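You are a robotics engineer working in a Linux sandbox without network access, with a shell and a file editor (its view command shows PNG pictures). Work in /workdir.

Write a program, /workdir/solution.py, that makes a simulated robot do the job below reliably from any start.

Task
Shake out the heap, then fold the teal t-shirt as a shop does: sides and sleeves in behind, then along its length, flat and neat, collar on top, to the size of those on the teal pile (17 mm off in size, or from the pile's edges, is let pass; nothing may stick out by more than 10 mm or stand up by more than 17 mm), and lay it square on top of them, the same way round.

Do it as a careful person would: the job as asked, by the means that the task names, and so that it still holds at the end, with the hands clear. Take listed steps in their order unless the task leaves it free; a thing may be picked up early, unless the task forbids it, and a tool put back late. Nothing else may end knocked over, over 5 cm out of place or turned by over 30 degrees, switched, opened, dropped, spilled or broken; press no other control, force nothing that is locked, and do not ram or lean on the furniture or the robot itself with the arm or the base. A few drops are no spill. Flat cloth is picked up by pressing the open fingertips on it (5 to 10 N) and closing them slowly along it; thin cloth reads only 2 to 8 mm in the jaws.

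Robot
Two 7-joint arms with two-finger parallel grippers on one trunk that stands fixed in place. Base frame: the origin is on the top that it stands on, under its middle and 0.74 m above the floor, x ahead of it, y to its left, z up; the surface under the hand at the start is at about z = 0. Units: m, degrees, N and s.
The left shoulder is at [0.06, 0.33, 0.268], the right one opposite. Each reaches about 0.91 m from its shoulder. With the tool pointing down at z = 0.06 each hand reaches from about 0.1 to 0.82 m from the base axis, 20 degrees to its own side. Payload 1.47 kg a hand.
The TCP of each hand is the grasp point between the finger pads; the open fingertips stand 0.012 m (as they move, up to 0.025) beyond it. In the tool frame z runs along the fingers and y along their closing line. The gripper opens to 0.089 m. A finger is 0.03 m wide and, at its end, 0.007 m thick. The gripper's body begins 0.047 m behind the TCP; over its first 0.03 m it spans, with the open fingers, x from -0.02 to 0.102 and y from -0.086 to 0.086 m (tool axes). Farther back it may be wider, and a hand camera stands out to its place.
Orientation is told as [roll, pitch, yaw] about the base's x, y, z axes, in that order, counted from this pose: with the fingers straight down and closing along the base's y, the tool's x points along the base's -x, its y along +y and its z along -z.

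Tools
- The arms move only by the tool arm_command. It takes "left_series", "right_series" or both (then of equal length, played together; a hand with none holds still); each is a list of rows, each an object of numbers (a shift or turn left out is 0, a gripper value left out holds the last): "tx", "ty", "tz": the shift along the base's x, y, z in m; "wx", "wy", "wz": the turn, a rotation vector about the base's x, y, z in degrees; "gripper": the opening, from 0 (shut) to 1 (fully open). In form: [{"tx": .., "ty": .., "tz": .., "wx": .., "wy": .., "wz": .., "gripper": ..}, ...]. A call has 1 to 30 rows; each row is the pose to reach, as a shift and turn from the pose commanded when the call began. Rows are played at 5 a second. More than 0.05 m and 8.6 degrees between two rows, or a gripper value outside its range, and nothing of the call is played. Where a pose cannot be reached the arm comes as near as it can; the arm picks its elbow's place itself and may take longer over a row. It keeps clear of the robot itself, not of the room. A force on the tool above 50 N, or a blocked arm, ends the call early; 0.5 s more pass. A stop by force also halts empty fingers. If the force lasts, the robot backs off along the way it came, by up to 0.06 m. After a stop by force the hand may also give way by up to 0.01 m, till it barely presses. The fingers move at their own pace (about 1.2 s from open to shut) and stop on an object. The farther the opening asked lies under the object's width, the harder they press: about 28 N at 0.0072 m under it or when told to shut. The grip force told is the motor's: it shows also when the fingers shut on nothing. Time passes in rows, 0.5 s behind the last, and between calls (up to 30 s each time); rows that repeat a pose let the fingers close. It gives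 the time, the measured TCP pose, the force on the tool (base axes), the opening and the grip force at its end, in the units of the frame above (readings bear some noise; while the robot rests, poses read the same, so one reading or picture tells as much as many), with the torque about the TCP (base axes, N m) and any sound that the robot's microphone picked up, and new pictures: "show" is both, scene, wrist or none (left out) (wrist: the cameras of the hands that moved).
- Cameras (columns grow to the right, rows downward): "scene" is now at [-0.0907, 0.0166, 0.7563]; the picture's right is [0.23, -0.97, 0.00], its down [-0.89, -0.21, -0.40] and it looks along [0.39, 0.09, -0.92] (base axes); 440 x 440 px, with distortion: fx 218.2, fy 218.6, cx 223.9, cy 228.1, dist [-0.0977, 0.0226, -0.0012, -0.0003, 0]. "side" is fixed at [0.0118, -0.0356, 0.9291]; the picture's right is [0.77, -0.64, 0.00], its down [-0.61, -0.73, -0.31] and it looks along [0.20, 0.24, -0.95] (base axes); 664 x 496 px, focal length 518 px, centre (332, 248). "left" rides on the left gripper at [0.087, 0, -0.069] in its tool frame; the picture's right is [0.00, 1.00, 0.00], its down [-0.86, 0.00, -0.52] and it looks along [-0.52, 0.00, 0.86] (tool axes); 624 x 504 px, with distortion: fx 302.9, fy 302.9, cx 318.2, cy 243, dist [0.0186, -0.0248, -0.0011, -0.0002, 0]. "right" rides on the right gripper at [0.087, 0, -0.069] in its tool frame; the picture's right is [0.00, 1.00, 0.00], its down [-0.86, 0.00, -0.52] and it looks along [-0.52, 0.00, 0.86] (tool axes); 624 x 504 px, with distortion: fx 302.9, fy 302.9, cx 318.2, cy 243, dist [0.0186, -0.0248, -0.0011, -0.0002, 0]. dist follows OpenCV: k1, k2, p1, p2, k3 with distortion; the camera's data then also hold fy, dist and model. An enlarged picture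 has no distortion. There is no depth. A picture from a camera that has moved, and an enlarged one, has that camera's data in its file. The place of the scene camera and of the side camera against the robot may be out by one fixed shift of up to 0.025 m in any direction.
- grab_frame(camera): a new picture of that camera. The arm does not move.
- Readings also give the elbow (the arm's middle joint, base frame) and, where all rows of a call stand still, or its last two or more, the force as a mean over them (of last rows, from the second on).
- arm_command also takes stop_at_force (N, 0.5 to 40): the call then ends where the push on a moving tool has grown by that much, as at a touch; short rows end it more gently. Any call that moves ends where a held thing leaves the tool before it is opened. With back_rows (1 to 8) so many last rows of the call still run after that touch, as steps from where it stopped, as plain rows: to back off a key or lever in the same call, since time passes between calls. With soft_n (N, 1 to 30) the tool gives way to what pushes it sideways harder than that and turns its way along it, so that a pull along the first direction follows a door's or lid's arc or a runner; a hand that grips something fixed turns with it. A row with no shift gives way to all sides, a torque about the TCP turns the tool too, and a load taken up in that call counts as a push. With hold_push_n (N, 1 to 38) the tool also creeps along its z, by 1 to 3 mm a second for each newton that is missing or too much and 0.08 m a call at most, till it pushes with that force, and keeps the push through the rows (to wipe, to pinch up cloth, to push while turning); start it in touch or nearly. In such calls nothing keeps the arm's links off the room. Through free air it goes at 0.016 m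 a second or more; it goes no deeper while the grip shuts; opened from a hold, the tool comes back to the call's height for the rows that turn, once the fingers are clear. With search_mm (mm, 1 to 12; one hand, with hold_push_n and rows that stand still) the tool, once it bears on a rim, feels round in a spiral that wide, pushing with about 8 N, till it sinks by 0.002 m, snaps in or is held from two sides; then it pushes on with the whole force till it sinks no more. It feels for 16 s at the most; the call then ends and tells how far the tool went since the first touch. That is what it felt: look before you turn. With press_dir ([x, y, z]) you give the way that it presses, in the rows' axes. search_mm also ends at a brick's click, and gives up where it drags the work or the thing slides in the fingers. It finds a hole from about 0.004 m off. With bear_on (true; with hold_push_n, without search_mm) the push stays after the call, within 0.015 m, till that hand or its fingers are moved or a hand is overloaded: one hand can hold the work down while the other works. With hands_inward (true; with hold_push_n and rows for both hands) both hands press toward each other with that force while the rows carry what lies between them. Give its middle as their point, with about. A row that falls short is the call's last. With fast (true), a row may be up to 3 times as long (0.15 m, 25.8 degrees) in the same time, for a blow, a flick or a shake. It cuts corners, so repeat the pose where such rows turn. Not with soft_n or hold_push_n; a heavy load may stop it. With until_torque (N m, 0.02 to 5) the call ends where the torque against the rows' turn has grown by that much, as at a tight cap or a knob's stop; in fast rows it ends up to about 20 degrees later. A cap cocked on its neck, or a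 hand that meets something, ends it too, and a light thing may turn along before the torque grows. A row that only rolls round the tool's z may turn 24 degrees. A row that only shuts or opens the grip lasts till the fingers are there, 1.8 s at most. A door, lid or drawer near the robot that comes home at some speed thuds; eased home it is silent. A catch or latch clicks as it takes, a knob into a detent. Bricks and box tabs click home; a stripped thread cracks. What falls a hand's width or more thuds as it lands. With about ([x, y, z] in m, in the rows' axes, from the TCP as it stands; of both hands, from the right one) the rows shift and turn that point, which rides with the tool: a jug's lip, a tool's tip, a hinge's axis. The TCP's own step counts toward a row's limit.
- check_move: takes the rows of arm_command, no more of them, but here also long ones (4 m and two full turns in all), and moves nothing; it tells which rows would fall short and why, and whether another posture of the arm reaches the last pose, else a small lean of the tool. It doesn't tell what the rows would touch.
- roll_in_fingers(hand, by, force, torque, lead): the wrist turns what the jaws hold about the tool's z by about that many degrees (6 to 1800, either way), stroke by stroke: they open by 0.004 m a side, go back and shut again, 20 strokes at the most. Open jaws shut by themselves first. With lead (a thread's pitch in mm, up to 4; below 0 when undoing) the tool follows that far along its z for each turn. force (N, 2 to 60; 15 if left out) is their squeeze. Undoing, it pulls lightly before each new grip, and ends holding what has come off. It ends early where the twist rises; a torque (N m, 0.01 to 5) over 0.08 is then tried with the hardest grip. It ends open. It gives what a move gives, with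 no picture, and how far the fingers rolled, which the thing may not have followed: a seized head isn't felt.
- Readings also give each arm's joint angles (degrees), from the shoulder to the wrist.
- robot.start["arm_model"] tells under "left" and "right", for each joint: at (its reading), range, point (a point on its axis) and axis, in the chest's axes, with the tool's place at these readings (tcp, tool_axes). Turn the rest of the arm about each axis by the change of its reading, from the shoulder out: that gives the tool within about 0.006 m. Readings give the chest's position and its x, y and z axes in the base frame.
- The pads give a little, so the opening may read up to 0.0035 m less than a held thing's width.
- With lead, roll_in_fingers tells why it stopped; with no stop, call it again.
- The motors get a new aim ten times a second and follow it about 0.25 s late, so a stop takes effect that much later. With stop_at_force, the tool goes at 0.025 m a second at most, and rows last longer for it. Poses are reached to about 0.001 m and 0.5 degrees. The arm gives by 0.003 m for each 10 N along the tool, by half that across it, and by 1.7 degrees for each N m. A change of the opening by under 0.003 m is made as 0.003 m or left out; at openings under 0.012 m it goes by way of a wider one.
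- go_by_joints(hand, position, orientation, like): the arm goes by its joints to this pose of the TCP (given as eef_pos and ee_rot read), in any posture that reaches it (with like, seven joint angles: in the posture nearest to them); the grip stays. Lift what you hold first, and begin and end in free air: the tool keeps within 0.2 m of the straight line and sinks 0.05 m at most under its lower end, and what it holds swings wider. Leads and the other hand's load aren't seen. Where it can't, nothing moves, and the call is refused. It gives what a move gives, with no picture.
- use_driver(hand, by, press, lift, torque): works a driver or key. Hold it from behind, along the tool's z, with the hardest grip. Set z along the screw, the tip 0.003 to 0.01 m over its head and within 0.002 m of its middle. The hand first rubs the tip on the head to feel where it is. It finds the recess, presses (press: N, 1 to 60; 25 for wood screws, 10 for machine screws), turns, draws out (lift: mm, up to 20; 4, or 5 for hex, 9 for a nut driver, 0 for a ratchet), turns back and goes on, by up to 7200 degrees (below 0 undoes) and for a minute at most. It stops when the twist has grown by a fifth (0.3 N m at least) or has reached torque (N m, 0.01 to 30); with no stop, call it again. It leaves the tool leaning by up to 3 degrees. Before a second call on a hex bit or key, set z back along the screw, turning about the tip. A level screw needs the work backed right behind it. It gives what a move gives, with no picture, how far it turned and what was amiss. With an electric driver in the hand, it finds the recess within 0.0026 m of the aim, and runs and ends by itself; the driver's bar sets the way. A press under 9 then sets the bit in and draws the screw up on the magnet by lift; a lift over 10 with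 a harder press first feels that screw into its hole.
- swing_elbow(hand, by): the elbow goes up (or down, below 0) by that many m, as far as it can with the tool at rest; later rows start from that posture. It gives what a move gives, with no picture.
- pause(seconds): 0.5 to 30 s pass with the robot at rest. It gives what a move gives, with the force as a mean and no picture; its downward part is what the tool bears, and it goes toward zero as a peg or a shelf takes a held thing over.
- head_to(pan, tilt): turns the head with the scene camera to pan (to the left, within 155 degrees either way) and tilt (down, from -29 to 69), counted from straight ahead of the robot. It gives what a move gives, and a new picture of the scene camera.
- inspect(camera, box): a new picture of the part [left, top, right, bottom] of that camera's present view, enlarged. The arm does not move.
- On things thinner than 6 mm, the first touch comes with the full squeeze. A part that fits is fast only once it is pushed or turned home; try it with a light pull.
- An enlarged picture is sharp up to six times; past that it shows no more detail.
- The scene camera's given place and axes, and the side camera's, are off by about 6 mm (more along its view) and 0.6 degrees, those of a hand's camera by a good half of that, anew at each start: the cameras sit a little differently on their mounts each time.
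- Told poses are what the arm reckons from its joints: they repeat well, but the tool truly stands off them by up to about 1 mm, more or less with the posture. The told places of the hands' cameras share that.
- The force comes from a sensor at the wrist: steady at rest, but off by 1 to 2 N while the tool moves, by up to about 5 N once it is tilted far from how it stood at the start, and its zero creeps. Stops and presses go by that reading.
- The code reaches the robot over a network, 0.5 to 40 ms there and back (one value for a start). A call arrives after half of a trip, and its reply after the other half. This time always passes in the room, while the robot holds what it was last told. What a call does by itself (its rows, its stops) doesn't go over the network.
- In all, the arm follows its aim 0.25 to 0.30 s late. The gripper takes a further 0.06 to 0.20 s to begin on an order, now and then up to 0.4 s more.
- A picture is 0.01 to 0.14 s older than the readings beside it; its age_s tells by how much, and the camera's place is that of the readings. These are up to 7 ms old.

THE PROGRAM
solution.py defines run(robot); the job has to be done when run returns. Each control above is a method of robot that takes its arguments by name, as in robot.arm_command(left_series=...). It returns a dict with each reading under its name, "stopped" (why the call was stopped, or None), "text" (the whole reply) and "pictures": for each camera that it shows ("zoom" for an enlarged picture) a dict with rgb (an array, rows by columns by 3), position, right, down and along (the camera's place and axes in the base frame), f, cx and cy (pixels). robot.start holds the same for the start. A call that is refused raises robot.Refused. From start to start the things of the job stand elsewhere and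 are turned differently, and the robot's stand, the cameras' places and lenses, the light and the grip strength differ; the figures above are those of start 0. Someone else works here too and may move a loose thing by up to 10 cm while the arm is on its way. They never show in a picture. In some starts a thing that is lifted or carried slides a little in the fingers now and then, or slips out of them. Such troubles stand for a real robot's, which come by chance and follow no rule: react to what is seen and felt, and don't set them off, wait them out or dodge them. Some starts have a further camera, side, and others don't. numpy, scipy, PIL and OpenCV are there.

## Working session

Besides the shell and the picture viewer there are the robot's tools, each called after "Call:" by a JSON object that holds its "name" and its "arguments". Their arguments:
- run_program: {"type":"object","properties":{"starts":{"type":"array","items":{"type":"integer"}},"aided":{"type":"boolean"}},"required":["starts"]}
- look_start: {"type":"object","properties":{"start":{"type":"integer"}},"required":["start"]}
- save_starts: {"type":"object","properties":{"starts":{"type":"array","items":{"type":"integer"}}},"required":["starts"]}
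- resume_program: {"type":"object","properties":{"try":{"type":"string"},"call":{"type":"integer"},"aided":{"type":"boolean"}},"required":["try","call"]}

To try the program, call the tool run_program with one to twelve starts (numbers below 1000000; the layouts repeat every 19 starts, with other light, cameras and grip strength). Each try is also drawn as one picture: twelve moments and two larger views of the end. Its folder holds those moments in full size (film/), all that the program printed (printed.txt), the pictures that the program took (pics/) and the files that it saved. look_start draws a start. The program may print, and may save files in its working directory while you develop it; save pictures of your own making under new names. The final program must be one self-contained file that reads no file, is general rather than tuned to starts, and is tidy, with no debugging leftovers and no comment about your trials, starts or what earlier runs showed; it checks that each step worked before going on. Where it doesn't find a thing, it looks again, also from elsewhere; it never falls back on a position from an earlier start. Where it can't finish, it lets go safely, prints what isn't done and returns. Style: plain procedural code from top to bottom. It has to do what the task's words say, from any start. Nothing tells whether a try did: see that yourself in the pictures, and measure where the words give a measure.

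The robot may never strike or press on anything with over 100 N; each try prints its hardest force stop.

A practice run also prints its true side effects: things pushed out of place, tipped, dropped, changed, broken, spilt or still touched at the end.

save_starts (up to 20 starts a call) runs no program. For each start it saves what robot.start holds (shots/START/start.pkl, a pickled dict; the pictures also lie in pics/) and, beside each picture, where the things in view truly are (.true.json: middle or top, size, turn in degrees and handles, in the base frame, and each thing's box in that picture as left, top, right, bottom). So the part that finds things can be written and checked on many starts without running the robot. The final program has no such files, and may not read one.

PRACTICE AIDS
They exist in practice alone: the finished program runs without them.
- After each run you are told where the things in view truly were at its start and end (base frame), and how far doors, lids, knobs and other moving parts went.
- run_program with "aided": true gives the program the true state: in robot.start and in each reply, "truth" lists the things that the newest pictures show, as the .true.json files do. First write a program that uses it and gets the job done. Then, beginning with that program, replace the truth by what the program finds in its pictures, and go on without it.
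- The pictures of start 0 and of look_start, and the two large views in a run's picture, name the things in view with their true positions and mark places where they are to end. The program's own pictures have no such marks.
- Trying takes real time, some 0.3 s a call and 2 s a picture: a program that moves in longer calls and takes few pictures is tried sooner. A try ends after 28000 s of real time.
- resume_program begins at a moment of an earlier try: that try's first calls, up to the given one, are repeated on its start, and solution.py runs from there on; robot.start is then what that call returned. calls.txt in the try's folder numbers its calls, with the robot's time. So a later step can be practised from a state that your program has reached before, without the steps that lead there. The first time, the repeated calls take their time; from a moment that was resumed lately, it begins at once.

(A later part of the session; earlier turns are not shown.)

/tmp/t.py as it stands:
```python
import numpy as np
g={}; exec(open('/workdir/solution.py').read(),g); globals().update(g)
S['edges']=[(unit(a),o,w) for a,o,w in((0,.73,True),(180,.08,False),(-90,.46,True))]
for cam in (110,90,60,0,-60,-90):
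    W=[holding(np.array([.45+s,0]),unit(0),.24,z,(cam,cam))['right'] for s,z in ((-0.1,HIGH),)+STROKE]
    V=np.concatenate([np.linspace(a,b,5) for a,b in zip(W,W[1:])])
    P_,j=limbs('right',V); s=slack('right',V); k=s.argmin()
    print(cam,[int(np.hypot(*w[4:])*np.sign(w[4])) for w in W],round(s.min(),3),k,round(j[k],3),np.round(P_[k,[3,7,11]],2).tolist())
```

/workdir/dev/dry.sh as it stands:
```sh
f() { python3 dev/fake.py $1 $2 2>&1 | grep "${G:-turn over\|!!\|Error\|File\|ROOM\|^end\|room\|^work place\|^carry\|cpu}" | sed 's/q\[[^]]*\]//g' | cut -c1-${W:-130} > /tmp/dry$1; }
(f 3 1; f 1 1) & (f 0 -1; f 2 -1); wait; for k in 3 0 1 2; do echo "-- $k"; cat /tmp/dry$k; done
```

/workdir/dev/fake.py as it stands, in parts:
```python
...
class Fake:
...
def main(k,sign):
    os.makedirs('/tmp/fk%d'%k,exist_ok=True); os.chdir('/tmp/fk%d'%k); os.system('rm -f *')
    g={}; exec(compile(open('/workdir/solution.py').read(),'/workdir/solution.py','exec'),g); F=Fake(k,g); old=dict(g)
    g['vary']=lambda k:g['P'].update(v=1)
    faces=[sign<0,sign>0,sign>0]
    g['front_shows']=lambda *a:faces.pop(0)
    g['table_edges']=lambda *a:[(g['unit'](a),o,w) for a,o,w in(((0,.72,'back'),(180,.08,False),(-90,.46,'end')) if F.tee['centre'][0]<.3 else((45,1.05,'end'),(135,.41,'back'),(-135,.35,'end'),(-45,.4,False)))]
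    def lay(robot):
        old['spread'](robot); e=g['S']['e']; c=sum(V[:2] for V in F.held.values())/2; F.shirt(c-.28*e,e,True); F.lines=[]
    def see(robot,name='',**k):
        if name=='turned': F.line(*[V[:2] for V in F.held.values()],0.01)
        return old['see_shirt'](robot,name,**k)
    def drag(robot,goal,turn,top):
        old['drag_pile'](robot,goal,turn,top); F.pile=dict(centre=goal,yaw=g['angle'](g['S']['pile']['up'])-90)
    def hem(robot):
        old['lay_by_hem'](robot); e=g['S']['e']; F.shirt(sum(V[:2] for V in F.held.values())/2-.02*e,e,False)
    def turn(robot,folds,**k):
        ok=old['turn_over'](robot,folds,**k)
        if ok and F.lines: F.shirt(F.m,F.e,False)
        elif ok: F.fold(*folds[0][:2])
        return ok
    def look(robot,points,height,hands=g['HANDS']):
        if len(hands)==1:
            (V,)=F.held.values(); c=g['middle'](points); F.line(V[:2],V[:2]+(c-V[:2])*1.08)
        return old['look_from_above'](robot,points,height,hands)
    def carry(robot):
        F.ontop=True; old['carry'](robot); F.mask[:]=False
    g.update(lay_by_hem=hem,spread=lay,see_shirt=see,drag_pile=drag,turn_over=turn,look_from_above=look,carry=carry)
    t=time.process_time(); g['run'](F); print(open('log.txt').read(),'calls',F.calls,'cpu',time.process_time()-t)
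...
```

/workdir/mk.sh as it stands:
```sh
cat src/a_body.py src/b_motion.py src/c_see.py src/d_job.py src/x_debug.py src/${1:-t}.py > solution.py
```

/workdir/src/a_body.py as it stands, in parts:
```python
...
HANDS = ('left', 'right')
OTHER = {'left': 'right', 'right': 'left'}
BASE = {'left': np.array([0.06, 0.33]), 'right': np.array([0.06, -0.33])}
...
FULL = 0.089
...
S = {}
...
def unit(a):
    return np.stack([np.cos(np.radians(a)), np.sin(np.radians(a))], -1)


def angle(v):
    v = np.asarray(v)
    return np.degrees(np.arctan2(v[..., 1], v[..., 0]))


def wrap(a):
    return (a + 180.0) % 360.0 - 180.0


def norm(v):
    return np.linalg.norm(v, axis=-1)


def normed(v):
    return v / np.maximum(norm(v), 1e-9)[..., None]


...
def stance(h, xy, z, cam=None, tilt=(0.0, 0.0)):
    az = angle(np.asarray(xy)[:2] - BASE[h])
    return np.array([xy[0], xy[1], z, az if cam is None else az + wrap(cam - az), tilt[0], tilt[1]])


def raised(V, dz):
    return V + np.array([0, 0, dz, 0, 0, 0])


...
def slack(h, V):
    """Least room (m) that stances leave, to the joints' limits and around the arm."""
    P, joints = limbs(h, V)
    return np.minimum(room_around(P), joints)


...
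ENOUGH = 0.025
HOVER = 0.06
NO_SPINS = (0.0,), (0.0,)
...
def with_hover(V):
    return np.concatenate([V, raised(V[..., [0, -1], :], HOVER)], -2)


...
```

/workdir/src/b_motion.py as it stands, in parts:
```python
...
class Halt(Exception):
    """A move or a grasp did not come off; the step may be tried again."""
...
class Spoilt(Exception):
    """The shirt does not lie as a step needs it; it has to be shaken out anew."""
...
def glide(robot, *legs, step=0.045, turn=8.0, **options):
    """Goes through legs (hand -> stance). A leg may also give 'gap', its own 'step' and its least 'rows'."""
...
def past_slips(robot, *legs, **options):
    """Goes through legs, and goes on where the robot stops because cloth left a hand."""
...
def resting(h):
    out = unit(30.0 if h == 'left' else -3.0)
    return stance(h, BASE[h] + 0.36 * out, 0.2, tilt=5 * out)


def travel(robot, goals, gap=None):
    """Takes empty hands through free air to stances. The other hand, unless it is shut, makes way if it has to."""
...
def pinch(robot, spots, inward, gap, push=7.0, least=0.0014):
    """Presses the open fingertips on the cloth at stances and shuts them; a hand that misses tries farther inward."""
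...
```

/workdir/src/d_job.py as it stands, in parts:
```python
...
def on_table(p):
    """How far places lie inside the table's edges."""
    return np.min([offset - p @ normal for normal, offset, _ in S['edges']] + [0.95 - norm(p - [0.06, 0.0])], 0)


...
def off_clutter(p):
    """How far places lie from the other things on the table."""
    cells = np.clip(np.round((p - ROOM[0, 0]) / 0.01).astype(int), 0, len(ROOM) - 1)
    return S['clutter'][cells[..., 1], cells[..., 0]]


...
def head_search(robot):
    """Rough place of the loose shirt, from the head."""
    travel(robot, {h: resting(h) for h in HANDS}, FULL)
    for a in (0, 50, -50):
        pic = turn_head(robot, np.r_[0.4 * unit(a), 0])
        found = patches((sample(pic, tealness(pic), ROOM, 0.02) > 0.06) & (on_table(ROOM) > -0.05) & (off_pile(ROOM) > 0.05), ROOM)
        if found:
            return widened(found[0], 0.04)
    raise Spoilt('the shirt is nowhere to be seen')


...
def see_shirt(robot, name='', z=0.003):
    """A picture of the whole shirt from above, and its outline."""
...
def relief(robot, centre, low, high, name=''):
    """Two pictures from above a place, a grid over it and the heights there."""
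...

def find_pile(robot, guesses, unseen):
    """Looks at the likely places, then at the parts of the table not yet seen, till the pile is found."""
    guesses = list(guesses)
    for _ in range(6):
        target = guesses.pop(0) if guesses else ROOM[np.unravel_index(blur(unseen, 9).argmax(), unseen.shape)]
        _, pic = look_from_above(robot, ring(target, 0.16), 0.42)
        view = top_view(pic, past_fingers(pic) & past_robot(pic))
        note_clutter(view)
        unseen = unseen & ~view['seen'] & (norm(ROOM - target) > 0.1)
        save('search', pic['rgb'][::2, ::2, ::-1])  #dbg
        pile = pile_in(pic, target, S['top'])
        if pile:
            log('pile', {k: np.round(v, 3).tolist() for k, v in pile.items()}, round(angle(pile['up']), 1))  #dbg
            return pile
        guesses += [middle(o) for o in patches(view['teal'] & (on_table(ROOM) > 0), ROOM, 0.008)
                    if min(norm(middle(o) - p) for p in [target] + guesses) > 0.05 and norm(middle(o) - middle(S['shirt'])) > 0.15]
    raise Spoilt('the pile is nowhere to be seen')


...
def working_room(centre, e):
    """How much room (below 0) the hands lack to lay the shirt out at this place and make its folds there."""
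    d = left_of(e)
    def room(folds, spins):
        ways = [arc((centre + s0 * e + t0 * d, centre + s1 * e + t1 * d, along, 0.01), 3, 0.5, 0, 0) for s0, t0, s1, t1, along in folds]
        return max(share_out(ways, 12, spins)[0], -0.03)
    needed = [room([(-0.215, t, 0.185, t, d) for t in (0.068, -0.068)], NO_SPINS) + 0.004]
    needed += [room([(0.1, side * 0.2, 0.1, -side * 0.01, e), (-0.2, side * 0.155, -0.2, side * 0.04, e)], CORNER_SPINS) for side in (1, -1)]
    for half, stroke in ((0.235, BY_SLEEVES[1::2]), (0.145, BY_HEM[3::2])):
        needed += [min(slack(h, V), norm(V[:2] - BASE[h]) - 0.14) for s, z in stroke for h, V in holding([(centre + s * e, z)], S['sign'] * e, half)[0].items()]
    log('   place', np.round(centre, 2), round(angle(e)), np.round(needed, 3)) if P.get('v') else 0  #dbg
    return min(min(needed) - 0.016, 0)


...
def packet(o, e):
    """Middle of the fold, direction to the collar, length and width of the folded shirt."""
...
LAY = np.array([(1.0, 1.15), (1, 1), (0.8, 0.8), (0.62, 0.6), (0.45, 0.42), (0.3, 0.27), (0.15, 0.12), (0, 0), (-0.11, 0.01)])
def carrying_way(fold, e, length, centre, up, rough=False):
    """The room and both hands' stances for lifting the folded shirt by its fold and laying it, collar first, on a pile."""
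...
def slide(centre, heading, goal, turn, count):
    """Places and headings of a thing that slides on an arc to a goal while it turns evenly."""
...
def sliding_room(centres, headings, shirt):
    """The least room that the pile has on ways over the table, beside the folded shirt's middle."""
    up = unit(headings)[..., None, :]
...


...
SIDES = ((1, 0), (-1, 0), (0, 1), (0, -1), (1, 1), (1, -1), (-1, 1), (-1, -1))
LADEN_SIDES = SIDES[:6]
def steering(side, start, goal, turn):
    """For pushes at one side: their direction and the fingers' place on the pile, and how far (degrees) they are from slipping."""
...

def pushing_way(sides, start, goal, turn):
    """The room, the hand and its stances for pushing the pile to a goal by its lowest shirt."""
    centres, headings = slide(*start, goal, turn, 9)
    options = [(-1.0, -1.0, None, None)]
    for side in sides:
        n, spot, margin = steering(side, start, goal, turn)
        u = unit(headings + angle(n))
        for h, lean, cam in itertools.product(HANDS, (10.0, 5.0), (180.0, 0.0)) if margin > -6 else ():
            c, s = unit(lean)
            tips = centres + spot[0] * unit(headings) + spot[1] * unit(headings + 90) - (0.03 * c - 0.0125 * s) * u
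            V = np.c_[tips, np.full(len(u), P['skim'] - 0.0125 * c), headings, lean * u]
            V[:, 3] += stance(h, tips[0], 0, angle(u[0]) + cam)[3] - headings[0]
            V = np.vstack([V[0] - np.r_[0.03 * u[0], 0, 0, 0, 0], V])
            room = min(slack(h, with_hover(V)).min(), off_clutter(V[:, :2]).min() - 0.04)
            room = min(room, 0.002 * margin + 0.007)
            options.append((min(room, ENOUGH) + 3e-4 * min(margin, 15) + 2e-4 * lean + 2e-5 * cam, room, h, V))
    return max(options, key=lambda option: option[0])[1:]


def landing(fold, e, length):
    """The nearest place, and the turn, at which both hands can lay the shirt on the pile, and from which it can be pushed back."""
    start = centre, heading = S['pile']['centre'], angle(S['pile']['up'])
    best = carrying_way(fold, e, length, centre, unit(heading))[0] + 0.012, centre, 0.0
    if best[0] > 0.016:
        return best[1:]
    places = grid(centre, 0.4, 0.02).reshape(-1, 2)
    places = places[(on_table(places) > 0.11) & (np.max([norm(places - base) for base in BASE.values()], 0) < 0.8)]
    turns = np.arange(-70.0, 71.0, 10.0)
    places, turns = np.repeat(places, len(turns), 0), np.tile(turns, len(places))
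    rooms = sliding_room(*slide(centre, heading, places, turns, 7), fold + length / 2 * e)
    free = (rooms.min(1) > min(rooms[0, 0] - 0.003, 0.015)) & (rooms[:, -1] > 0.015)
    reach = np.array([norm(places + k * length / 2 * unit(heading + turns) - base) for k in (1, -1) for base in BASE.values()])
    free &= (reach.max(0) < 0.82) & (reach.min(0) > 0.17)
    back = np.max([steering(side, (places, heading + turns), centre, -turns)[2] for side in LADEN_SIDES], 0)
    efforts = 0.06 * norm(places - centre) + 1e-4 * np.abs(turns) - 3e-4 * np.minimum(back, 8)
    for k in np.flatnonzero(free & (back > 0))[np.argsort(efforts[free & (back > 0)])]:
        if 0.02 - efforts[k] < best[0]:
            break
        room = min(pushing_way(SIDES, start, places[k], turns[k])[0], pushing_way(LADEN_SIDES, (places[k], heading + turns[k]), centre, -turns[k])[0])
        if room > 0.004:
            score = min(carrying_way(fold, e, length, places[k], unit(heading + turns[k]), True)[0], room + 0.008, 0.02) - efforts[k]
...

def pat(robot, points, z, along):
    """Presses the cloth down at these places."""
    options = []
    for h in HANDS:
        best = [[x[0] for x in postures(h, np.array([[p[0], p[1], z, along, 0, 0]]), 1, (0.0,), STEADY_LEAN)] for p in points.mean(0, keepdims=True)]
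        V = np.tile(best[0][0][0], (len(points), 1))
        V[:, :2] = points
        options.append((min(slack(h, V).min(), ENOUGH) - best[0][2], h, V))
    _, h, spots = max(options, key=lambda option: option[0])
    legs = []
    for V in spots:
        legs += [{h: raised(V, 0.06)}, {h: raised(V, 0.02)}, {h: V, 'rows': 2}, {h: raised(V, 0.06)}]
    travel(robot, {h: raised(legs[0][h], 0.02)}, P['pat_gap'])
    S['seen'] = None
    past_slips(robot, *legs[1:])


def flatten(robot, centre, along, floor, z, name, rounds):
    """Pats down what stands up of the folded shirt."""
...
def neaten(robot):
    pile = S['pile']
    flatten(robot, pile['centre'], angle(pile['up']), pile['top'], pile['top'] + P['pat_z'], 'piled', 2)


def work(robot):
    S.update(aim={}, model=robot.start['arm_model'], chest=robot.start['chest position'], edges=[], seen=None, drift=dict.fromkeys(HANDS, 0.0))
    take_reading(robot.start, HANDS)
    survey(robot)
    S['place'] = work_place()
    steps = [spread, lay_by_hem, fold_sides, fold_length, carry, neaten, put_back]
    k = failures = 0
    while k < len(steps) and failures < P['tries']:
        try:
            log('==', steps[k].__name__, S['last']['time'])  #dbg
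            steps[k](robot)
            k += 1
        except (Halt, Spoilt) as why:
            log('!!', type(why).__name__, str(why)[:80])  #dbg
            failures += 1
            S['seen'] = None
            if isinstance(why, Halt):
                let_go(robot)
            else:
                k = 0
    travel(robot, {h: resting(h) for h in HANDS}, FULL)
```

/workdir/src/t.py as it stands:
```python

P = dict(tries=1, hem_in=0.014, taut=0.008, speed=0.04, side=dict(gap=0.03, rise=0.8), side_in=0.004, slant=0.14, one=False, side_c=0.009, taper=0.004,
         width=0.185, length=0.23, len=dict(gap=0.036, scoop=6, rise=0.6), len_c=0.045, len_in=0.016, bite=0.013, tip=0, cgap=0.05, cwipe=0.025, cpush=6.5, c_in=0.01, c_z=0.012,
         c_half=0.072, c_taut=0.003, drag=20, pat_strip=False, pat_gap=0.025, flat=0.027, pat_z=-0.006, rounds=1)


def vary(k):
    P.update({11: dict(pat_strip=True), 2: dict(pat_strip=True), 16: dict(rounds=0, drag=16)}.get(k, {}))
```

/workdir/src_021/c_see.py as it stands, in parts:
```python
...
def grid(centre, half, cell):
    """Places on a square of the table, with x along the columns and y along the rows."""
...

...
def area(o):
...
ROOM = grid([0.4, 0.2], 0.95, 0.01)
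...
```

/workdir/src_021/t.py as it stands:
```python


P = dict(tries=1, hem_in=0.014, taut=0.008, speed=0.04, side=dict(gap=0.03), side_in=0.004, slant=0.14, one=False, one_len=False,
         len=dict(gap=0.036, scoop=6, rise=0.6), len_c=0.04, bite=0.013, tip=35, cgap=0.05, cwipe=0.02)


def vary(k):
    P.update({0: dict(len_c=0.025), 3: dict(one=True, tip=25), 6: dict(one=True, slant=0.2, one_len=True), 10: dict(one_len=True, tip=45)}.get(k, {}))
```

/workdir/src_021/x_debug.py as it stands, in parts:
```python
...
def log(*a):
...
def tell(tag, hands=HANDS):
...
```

View /tmp/a.png

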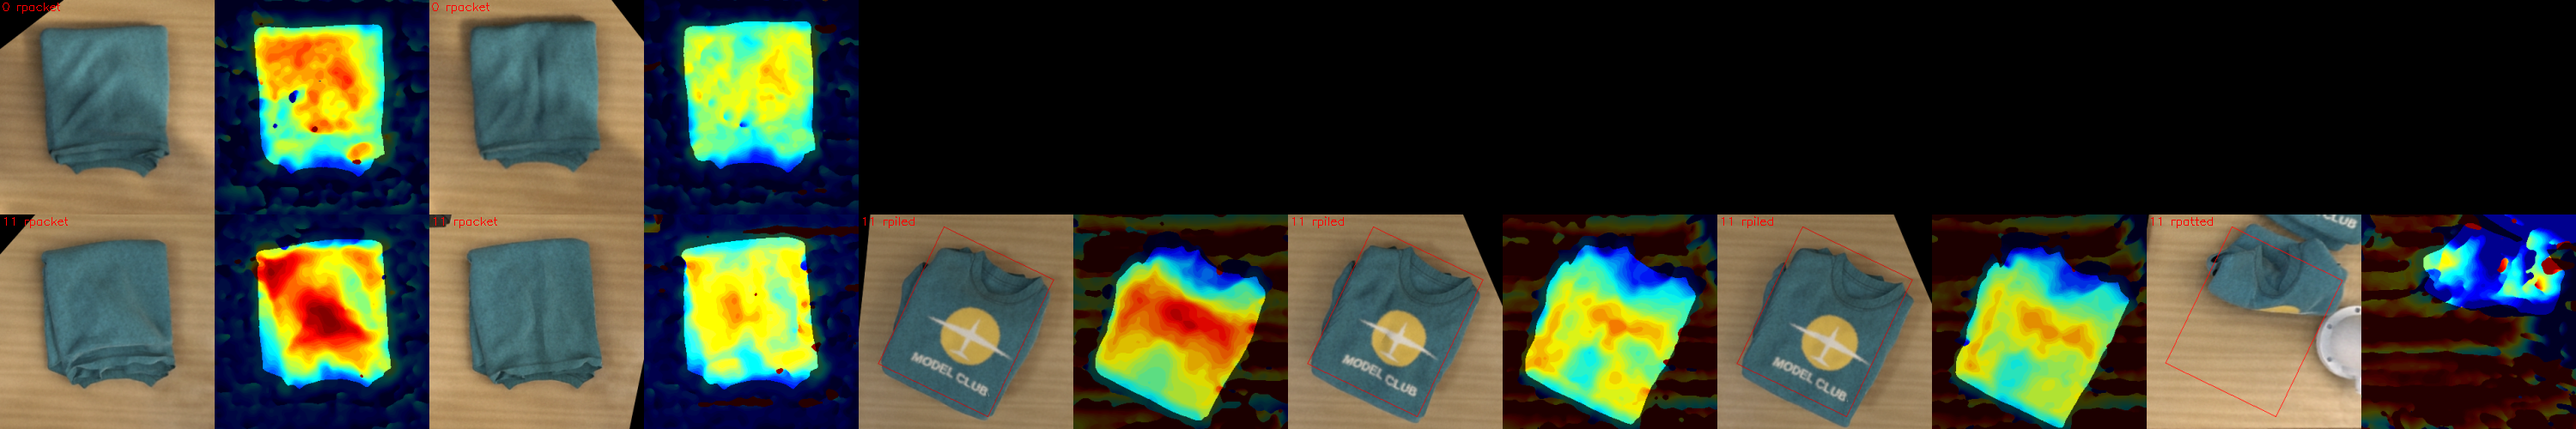

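```bash
cd /workdir && python3 - <<'E'
s=open('src/d_job.py').read()
a=s.index('def pushing_way('); b=s.index('def pat(robot')
new='''def pushing_way(sides, start, goal, turn):
    """The room, the hand and its stances for pushing the pile to a goal by its lowest shirt, with the fingertips just off the table."""
    centres, headings = slide(*start, goal, turn, 9)
    options = [(-1.0, -1.0, None, None)]
    for side in sides:
        n, spot, margin = steering(side, start, goal, turn)
        u = unit(headings + angle(n))
        for h, lean, cam in itertools.product(HANDS, (10.0, 6.0), (180.0, 0.0)) if margin > -6 else ():
            c, s = unit(lean)
            tips = centres + spot[0] * unit(headings) + spot[1] * unit(headings + 90) - (0.03 * c - 0.0125 * s) * u
            V = np.c_[tips, np.full(len(u), 0.003 - 0.0125 * c), headings, lean * u]
            V[:, 3] += stance(h, tips[0], 0, angle(u[0]) + cam)[3] - headings[0]
            V = np.vstack([V[0] - np.r_[0.035 * u[0], 0, 0, 0, 0], V])
            room = min(slack(h, with_hover(V)).min(), off_clutter(V[:, :2]).min() - 0.04, 0.002 * margin + 0.007)
            options.append((min(room, ENOUGH) + 3e-4 * min(margin, 15) + 2e-4 * lean + 2e-5 * cam, room, h, V))
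    return max(options, key=lambda option: option[0])[1:]


def pile_pose():
    return S['pile']['centre'], angle(S['pile']['up'])


def free_slides(around, shirt):
    """Places near a spot, and turns, to which the pile can slide without meeting anything."""
    places = grid(around, 0.4, 0.02).reshape(-1, 2)
    places = places[(on_table(places) > 0.1) & (np.min([norm(places - base) for base in BASE.values()], 0) < 0.6)]
    turns = np.arange(-70.0, 71.0, 10.0)
    places, turns = np.repeat(places, len(turns), 0), np.tile(turns, len(places))
    rooms = sliding_room(*slide(*pile_pose(), places, turns, 7), shirt)
    free = rooms.min(1) > np.minimum(np.minimum(rooms[:, 0], rooms[:, -1]) - 0.003, 0.015)
    return places[free], turns[free], rooms[free, -1]


def landing(fold, e, length):
    """The nearest place, and the turn, at which both hands can lay the shirt on the pile, and from which it can be pushed back."""
    start = centre, heading = pile_pose()
    best = carrying_way(fold, e, length, centre, unit(heading))[0] + 0.012, centre, 0.0
    if best[0] > 0.016:
        return best[1:]
    places, turns, rooms = free_slides(centre, fold + length / 2 * e)
    reach = np.array([norm(places + k * length / 2 * unit(heading + turns) - base) for k in (1, -1) for base in BASE.values()])
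    back = np.max([steering(side, (places, heading + turns), centre, -turns)[2] for side in LADEN_SIDES], 0)
    fit = (rooms > 0.015) & (reach.max(0) < 0.82) & (reach.min(0) > 0.17) & (back > 0)
    efforts = 0.06 * norm(places - centre) + 1e-4 * np.abs(turns) - 3e-4 * np.minimum(back, 8)
    for k in np.flatnonzero(fit)[np.argsort(efforts[fit])]:
        if 0.02 - efforts[k] < best[0]:
            break
        room = pushing_way(SIDES, start, places[k], turns[k])[0]
        if room > 0.002:
            room = min(room, pushing_way(LADEN_SIDES, (places[k], heading + turns[k]), centre, -turns[k])[0])
            score = min(carrying_way(fold, e, length, places[k], unit(heading + turns[k]), True)[0], room + 0.008, 0.02) - efforts[k]
            best = max(best, (score, places[k], turns[k]), key=lambda option: option[0])
    return best[1:]


def push_pile(robot, sides, goal, turn):
    """Pushes the pile toward a goal with the open fingers, easing off where it resists, and looks where it has come to lie."""
    room, h, way = pushing_way(sides, pile_pose(), goal, turn)
    log('push', h, round(room, 3), np.round(goal, 3), round(turn), np.round(way[1], 3).tolist(), S['last']['time'])  #dbg
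    S.setdefault('home', pile_pose())
    travel(robot, {h: raised(way[0], 0.11), OTHER[h]: resting(OTHER[h])}, FULL)
    glide(robot, {h: raised(way[0], 0.05)})
    for _ in range(4):
        try:
            past_slips(robot, *[{h: V, 'step': 0.02} for V in way], stop_at_force=10.0)
            break
        except Halt:
            if S['aim'][h][2] > way[0, 2] + 0.005:
                break
            way = raised(way[min(norm(way[:, :2] - S['aim'][h][:2]).argmin() + 1, len(way) - 1):], 0.0005)
            glide(robot, {h: S['aim'][h] - np.r_[0.005 * normed(way[0, 4:]), 0, 0, 0, 0]})
    clear = S['aim'][h] - np.r_[0.015 * normed(way[-1, 4:]), 0, 0, 0, 0]
    ahead = S['aim'][h][:2] + 0.13 * normed(S['aim'][h][4:])
    past_slips(robot, {h: clear}, {h: raised(clear, 0.11)})
    S['pile'] = find_pile(robot, [ahead])


def fetch_pile(robot):
    """Brings the pile within reach of both hands, if it is not."""
    _, o = see_shirt(robot, 'packet', z=0.012)
    fold, e, length, width = packet(o, S['e'])
    log('packet', round(length, 3), round(width, 3), 'fill', round(area(o) / length / width, 3), round(angle(e), 1))  #dbg
    if abs(length - S['pile']['length']) > 0.05 or abs(width - S['pile']['width']) > 0.06:
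        raise Spoilt('the folded shirt is not of the pile\\'s size')
    S['pile'], S['packet'] = find_pile(robot, [S['pile']['centre']]), (fold, e, length)
    for _ in range(4):
        goal, turn = landing(fold, e, length)
        if norm(goal - S['pile']['centre']) == 0 and turn == 0:
            return
        push_pile(robot, SIDES, goal, turn)


def carry(robot):
    """Lifts the folded shirt by its fold and lays it on the pile, collar first, which turns it face up."""
    fold, e, length = S['packet']
    room, ways = carrying_way(fold, e, length, S['pile']['centre'], S['pile']['up'])
    log('carry', round(room, 3), {h: (np.round(V[0], 3).tolist(), np.round(V[-1], 3).tolist()) for h, V in ways.items()})  #dbg
    legs = [dict(zip(ways, pair)) for pair in zip(*ways.values())]
    pinch(robot, legs[0], {h: e for h in HANDS}, P['cgap'], push=P['cpush'], least=0.003)
    glide(robot, *legs[1:-len(LAY)], step=0.035, turn=7.0)
    past_slips(robot, *legs[-len(LAY):-1], step=0.03)
    tell('down')  #dbg
    past_slips(robot, dict(legs[-2], gap=0.03, rows=4), dict(legs[-1], rows=3), {h: raised(V, HOVER) for h, V in legs[-1].items()})


def put_back(robot):
    """Pushes the pile back to where it lay."""
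    for _ in range(4):
        (home, home_heading), (centre, heading) = S.get('home', pile_pose()), pile_pose()
        def astray(places, headings):
            return np.hypot(norm(places - home), 0.0015 * wrap(headings - home_heading))
        log('astray', round(astray(centre, heading), 3), np.round(centre - home, 3), round(wrap(heading - home_heading)))  #dbg
        if astray(centre, heading) < 0.028:
            return
        places, turns, rooms = free_slides(home, [9.0, 9.0])
        margins = np.max([steering(side, pile_pose(), places, turns)[2] for side in LADEN_SIDES], 0)
        misses = astray(places, heading + turns) - 0.0015 * np.minimum(margins, 8)
        fit = (margins > -2) & (rooms > min(sliding_room(home, home_heading, [9.0, 9.0]) - 0.01, 0.01))
        for k in np.flatnonzero(fit)[np.argsort(misses[fit])][:300]:
            if pushing_way(LADEN_SIDES, pile_pose(), places[k], turns[k])[0] > 0.002:
                push_pile(robot, LADEN_SIDES, places[k], turns[k])
                break
    raise Halt('the pile is not back in its place')


'''
s=s[:a]+new+s[b:]
s=s.replace('def find_pile(robot, guesses, unseen):','def find_pile(robot, guesses, unseen=None):')
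s=s.replace("    guesses = list(guesses)\n","    guesses, unseen = list(guesses), on_table(ROOM) > 0.08 if unseen is None else unseen\n")
s=s.replace("needed = [room([(-0.215, t, 0.185, t, d) for t in (0.068, -0.068)], NO_SPINS) + 0.004]","needed = [room([(-0.24, t, 0.17, t, d) for t in (0.072, -0.072)], NO_SPINS) + 0.004]")
s=s.replace("steps = [spread, lay_by_hem, fold_sides, fold_length, carry, neaten, put_back]","steps = [spread, lay_by_hem, fold_sides, fold_length, fetch_pile, carry, neaten, put_back]")
s=s.replace("""    flatten(robot, pile['centre'], angle(pile['up']), pile['top'], pile['top'] + P['pat_z'], 'piled', 2)
""","""    flatten(robot, pile['centre'], angle(pile['up']), pile['top'], pile['top'] + P['pat_z'], 'piled', 2)
    S['top'] += 0.027
""")
s=s.replace("""    travel(robot, {h: resting(h) for h in HANDS}, FULL)
""","""    if k == len(steps): relief(robot, S['pile']['centre'], 0.04, 0.11, 'patted')  #dbg
    travel(robot, {h: resting(h) for h in HANDS}, FULL)
""") if False else s
i=s.rindex("    travel(robot, {h: resting(h) for h in HANDS}, FULL)")
s=s[:i]+"    if k == len(steps): relief(robot, S['pile']['centre'], 0.04, 0.11, 'patted')  #dbg\n"+s[i:]
open('src/d_job.py','w').write(s)

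s=open('dev/fake.py').read()
s=s.replace("""    def drag(robot,goal,turn,top):
        old['drag_pile'](robot,goal,turn,top); F.pile=dict(centre=goal,yaw=g['angle'](g['S']['pile']['up'])-90)
""","""    def drag(robot,sides,goal,turn):
        F.pile=dict(centre=goal,yaw=g['angle'](g['S']['pile']['up'])+turn*.8-90); old['push_pile'](robot,sides,goal,turn)
""").replace("drag_pile=drag","push_pile=drag")
open('dev/fake.py','w').write(s)
open('src/t.py','w').write('''

P = dict(tries=1, hem_in=0.014, taut=0.008, speed=0.04, side=dict(gap=0.03, rise=0.8), side_in=0.004, slant=0.14, one=False, side_c=0.009, taper=0.004,
         width=0.185, length=0.23, len=dict(gap=0.036, scoop=6, rise=0.6), len_c=0.045, len_in=0.016, bite=0.013, tip=0, cgap=0.05, cpush=6.5, c_in=0.01, c_z=0.012,
         c_half=0.072, c_taut=0.003, pat_strip=False, pat_gap=0.025, flat=0.027, pat_z=-0.006, rounds=1)


def vary(k):
    pass
''')
E
sh mk.sh && (python3 dev/fake.py 5 -1 > /tmp/o1 2>&1 & python3 dev/fake.py 1 1 > /tmp/o2 2>&1; wait); for f in /tmp/o1 /tmp/o2; do grep -v "press\|pinched\|elbow\|   place" $f | cut -c1-200 | tail -n 32; echo; done
```

```text
open -180 [0.611 0.   ] width 0.32 lengths [0.41 0.41] 0.43 sleeves [0.204 0.206] area 0.138
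side 0.092 [0.068 0.068 0.068 0.07  0.101 0.11  0.075] 0.112
turn over: room 0.025 {'left': ([0.289, -0.197, 0.001, 0.0, 0.0, 0.0], [0.289, 0.019, 0.012, 0.0, 0.0, 0.0]), 'right': ([0.591, -0.154, 0.001, 0.0, 10.0, 0.0], [0.591, -0.016, 0.008, 0.0, 10.0, 0.0])}
over t 83.0 | l [0.289, -0.006, 0.036] F0.0 gap 0.0035 q[49, 9, 6, 142, -2, 28, 57] | r [0.601, -0.041, 0.035] F0.0 gap 0.0035 q[26, 36, 3, 101, -12, 33, 38]
side 0.092 [0.006 0.006 0.006 0.006 0.006 0.006 0.006] 0.006
side 0.086 [0.073 0.073 0.074 0.075 0.108 0.117 0.08 ] 0.119
turn over: room 0.025 {'right': ([0.288, 0.198, 0.001, 0.0, 0.0, 0.0], [0.288, -0.033, 0.012, 0.0, 0.0, 0.0]), 'left': ([0.59, 0.153, 0.001, 0.0, 10.0, 0.0], [0.59, 0.004, 0.008, 0.0, 10.0, 0.0])}
over t 98.8 | r [0.288, -0.008, 0.037] F0.0 gap 0.0035 q[31, 8, 22, 144, -6, 27, 59] | l [0.6, 0.029, 0.035] F0.0 gap 0.0035 q[39, 37, -10, 100, 2, 33, 29]
side 0.086 [0.007 0.007 0.007 0.007 0.007 0.007 0.007] 0.007
== fold_length 104.9
strip widths [0.192 0.192 0.192 0.192 0.192] length 0.428
turn over: room 0.018 {'right': ([0.605, -0.083, 0.001, -90.0, -6.0, -0.0], [0.237, -0.083, 0.016, -90.0, 0.0, 0.0]), 'left': ([0.605, 0.077, 0.001, 90.0, -6.0, -0.0], [0.237, 0.077, 0.016, 90.0, 0.0,
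over t 116.1 | r [0.262, -0.083, 0.041] F0.0 gap 0.0035 q[39, -5, 12, 159, 2, 25, 138] | l [0.262, 0.077, 0.04] F0.0 gap 0.0035 q[81, -4, -30, 158, -5, 25, 145]
relief packet median 0.003 p95 0.003 p99.5 0.003
== fetch_pile 132.5
packet 0.246 0.188 fill 0.96 -180.0
pile {'centre': [0.12, 0.52], 'up': [0.988, -0.156], 'length': 0.228, 'width': 0.182, 'top': 0.036, 'disc': [0.094, 0.524]} -9.0
push left 0.013 [0.4  0.36] -10 [0.032, 0.614, -0.009, 126.026, 5.881, -8.088] 144.7
pile {'centre': [0.401, 0.359], 'up': [0.962, -0.273], 'length': 0.228, 'width': 0.182, 'top': 0.036, 'disc': [0.374, 0.367]} -15.8
== carry 161.1
carry 0.025 {'left': ([0.419, 0.069, 0.001, 90.0, -0.0, -15.0], [0.29, 0.469, 0.05, 74.176, -4.09, -14.432]), 'right': ([0.419, -0.075, 0.001, 90.0, 0.0, 35.0], [0.249, 0.324, 0.05, 74.176, 5.454, 19.
down t 178.7 | l [0.313, 0.454, 0.076] F0.0 gap 0.005 q[-26, -11, -6, 156, 11, 47, 32] | r [0.276, 0.322, 0.076] F0.0 gap 0.005 q[72, 39, 0, 94, 2, 25, -4]
== neaten 181.0
relief piled median 0.000 p95 0.000 p99.5 0.000
== put_back 192.7
astray 0.323 [ 0.28  -0.161] -7
push left 0.003 [0.12 0.54] 10 [0.527, 0.287, -0.009, -15.824, -9.621, 2.727] 192.7
pile {'centre': [0.124, 0.546], 'up': [0.993, -0.118], 'length': 0.213, 'width': 0.17, 'top': 0.063, 'disc': [0.099, 0.549]} -6.8
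astray 0.027 [0.003 0.026] 2
relief patted median -0.004 p95 -0.004 p99.5 -0.003
end t 210.9 | l [0.377, 0.513, 0.225] F0.0 gap 0.089 q[-22, -23, -6, 141, -3, 56, 2] | r [0.425, -0.349, 0.225] F0.0 gap 0.089 q[4, -23, -7, 141, -3, 56, 2]
 calls 96 cpu 12.196731295

hem 0.319 [[0.36, 0.456], [0.304, 0.142]] area 0.117
hem room 0.025 {'left': [0.371, 0.434, 0.002, 79.888, 0.0, 0.0], 'right': [0.322, 0.159, 0.002, 79.888, 0.0, 0.0]}
laid t 58.1 | l [0.329, 0.45, 0.03] F0.0 gap 0.0035 q[-5, -7, -20, 164, -6, 22, 60] | r [0.277, 0.159, 0.031] F0.0 gap 0.0035 q[49, 30, 17, 112, -13, 39, -4]
== fold_sides 60.0
open -10 [0.284 0.308] width 0.321 lengths [0.408 0.408] 0.43 sleeves [0.204 0.204] area 0.1376
side 0.092 [0.068 0.068 0.068 0.068 0.101 0.11  0.073] 0.112
turn over: room 0.004 {'left': ([0.635, 0.446, 0.001, -10.0, 19.696, -3.473], [0.598, 0.234, 0.012, -10.0, 9.848, -1.736]), 'right': ([0.331, 0.457, 0.001, 40.0, 30.642, 25.712], [0.307, 0.32, 0.008, 
   travel room 0.004 2
over t 76.8 | l [0.613, 0.257, 0.039] F0.0 gap 0.0035 q[25, 28, -18, 117, 19, 26, -16] | r [0.319, 0.351, 0.035] F0.0 gap 0.0035 q[59, 62, 20, 58, -28, 55, 43]
side 0.092 [0.007 0.007 0.007 0.007 0.007 0.008 0.007] 0.009
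side 0.085 [0.075 0.075 0.075 0.075 0.11  0.117 0.077] 0.118
turn over: room 0.025 {'left': ([0.564, 0.059, 0.001, -10.0, 0.0, 0.0], [0.604, 0.286, 0.012, -10.0, 0.0, 0.0]), 'right': ([0.278, 0.153, 0.001, -10.0, 0.0, 0.0], [0.304, 0.303, 0.008, -10.0, 0.0, 0.0
over t 100.0 | l [0.599, 0.261, 0.037] F0.0 gap 0.0035 q[-8, 30, 16, 110, -13, 40, 6] | r [0.3, 0.278, 0.033] F0.0 gap 0.0035 q[49, 52, 27, 76, -25, 56, 91]
side 0.085 [0.008 0.007 0.008 0.008 0.008 0.007 0.008] 0.008
== fold_length 107.6
strip widths [0.193 0.193 0.192 0.192 0.193] length 0.43
turn over: room 0.025 {'left': ([0.302, 0.39, 0.001, 80.0, 0.699, -30.586], [0.67, 0.325, 0.016, 80.0, -5.209, -29.544]), 'right': ([0.275, 0.232, 0.001, 80.0, 7.645, 8.806], [0.642, 0.167, 0.016, 80.
over t 119.5 | l [0.645, 0.329, 0.045] F0.0 gap 0.0035 q[-17, 43, 10, 88, 23, 61, 56] | r [0.617, 0.172, 0.045] F0.0 gap 0.0035 q[30, 56, 12, 72, 20, 31, -60]
relief packet median 0.003 p95 0.003 p99.5 0.003
== fetch_pile 125.8
packet 0.247 0.192 fill 0.943 -10.0
pile {'centre': [0.263, -0.012], 'up': [-0.907, 0.421], 'length': 0.229, 'width': 0.182, 'top': 0.036, 'disc': [0.288, -0.023]} 155.1
== carry 136.4
carry 0.007 {'left': ([0.486, 0.35, 0.001, 80.0, -5.209, -29.544], [0.419, -0.001, 0.05, 65.089, -39.845, -14.573]), 'right': ([0.461, 0.208, 0.001, 80.0, -0.868, -4.924], [0.356, -0.137, 0.05, 65.089
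down t 150.3 | l [0.402, 0.006, 0.077] F0.0 gap 0.005 q[46, 34, -20, 100, 40, 83, 72] | r [0.336, -0.135, 0.076] F0.0 gap 0.005 q[28, 15, -1, 124, 12, 73, -44]
== neaten 152.6
relief piled median 0.000 p95 0.000 p99.5 0.000
== put_back 156.6
astray 0.0 [0. 0.] 0
relief patted median -0.004 p95 -0.004 p99.5 -0.004
end t 165.2 | l [0.377, 0.513, 0.225] F0.0 gap 0.089 q[12, -30, -37, 141, -21, 60, 18] | r [0.425, -0.349, 0.225] F0.0 gap 0.089 q[9, -24, -11, 141, -5, 57, 4]
 calls 76 cpu 10.475021799
```

Call:
{"name": "run_program", "arguments": {"starts": [19,35,24,20,21], "aided": true}}

```text
start 19: the program ran to its end; ended at 271 s after 114 calls; force stops 1, the hardest at 54 N; side effects: tee pile was pushed out of place; picture: runs/031_start19/film.png
truly, at the start (base frame, m): teal t-shirt middle [0.169, 0.057, 0.032], its own corners (two of the hem, then the upper outer ends) [[0.165, 0.136, 0.001], [0.174, 0.064, 0.001], [0.071, 0.008, 0.001], [0.246, 0.112, 0.001]], the middle of its top edge [0.147, -0.027, 0.005], 20% lying open
truly, at the end (base frame, m): teal t-shirt middle [0.339, 0.42, 0.044], its own corners (two of the hem, then the upper outer ends) [[0.433, 0.47, 0.027], [0.38, 0.363, 0.049], [0.326, 0.36, 0.055], [0.402, 0.412, 0.045]], the middle of its top edge [0.445, 0.347, 0.043], 30% lying open; folded teal t-shirt middle [0.38, 0.378, 0.031], turned -104.0 degrees; folded teal t-shirt middle [0.381, 0.38, 0.01], turned -106.0 degrees; duster middle [0.281, 0.764, 0.018], its own corners [[0.374, 0.816, 0.005], [0.371, 0.729, 0.01], [0.189, 0.758, 0.001], [0.242, 0.85, 0.001]], 25% lying open

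start 35: the program ran to its end; ended at 327 s after 152 calls; force stops 1, the hardest at 52 N; side effects: tee pile was pushed out of place; picture: runs/031_start35/film.png
truly, at the start (base frame, m): teal t-shirt middle [0.151, 0.063, 0.032], its own corners (two of the hem, then the upper outer ends) [[0.155, -0.016, 0.001], [0.146, 0.056, 0.001], [0.249, 0.112, 0.001], [0.074, 0.008, 0.001]], the middle of its top edge [0.173, 0.147, 0.005], 20% lying open
truly, at the end (base frame, m): teal t-shirt middle [0.373, 0.399, 0.055], its own corners (two of the hem, then the upper outer ends) [[0.439, 0.397, 0.045], [0.419, 0.336, 0.046], [0.383, 0.367, 0.057], [0.444, 0.413, 0.044]], the middle of its top edge [0.499, 0.372, 0.043], 28% lying open; folded teal t-shirt middle [0.392, 0.378, 0.031], turned -107.0 degrees; folded teal t-shirt middle [0.398, 0.379, 0.01], turned -109.0 degrees; duster middle [0.281, 0.764, 0.018], its own corners [[0.374, 0.816, 0.005], [0.371, 0.729, 0.01], [0.189, 0.758, 0.001], [0.242, 0.85, 0.001]], 25% lying open

start 24: the program ran to its end; ended at 403 s after 184 calls; force stops 0; side effects: tee pile was pushed out of place; picture: runs/031_start24/film.png
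truly, at the start (base frame, m): teal t-shirt middle [0.169, 0.057, 0.032], its own corners (two of the hem, then the upper outer ends) [[0.165, 0.136, 0.001], [0.174, 0.064, 0.001], [0.071, 0.008, 0.001], [0.246, 0.112, 0.001]], the middle of its top edge [0.147, -0.027, 0.005], 20% lying open
truly, at the end (base frame, m): teal t-shirt middle [0.09, 0.66, 0.031], its own corners (two of the hem, then the upper outer ends) [[0.17, 0.601, 0.007], [0.07, 0.568, 0.046], [0.086, 0.638, 0.047], [0.118, 0.657, 0.015]], the middle of its top edge [0.146, 0.561, 0.043], 28% lying open; duster middle [0.277, 0.767, 0.016], its own corners [[0.37, 0.816, 0.002], [0.374, 0.73, 0.009], [0.178, 0.786, 0.001], [0.248, 0.856, 0.001]], 25% lying open; folded teal t-shirt middle [0.056, 0.55, 0.031], turned -134.0 degrees; folded teal t-shirt middle [0.058, 0.553, 0.01], turned -130.0 degrees

start 20: the program ran to its end; ended at 363 s after 174 calls; force stops 0; side effects: none; picture: runs/031_start20/film.png
truly, at the start (base frame, m): teal t-shirt middle [0.485, 0.274, 0.032], its own corners (two of the hem, then the upper outer ends) [[0.538, 0.333, 0.001], [0.493, 0.276, 0.001], [0.381, 0.309, 0.001], [0.578, 0.259, 0.001]], the middle of its top edge [0.41, 0.231, 0.005], 20% lying open; folded teal t-shirt middle [0.264, -0.012, 0.031], turned 64.0 degrees; folded teal t-shirt middle [0.25, -0.012, 0.01], turned 61.0 degrees
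truly, at the end (base frame, m): teal t-shirt middle [0.278, -0.096, 0.039], its own corners (two of the hem, then the upper outer ends) [[0.189, -0.11, 0.012], [0.264, -0.016, 0.049], [0.26, -0.097, 0.057], [0.252, -0.126, 0.027]], the middle of its top edge [0.148, -0.057, 0.043], 28% lying open; folded teal t-shirt middle [0.258, -0.013, 0.031], turned 69.0 degrees; folded teal t-shirt middle [0.252, -0.011, 0.01], turned 65.0 degrees

start 21: the program ran to its end; ended at 49 s after 26 calls; force stops 0; side effects: none; picture: runs/031_start21/film.png
truly, at the start (base frame, m): teal t-shirt middle [0.476, 0.292, 0.032], its own corners (two of the hem, then the upper outer ends) [[0.424, 0.232, 0.001], [0.468, 0.29, 0.001], [0.581, 0.257, 0.001], [0.383, 0.307, 0.001]], the middle of its top edge [0.551, 0.335, 0.005], 20% lying open; folded teal t-shirt middle [0.222, -0.096, 0.031], turned 59.0 degrees; folded teal t-shirt middle [0.206, -0.097, 0.01], turned 57.0 degrees
truly, at the end (base frame, m): teal t-shirt middle [0.25, 0.222, 0.024], its own corners (two of the hem, then the upper outer ends) [[0.34, 0.182, 0.002], [0.298, 0.236, 0.001], [0.359, 0.319, 0.002], [0.099, 0.176, 0.002]], the middle of its top edge [0.269, 0.297, 0.006], 28% lying open; folded teal t-shirt middle [0.222, -0.096, 0.031], turned 59.0 degrees; folded teal t-shirt middle [0.206, -0.097, 0.01], turned 57.0 degrees
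```

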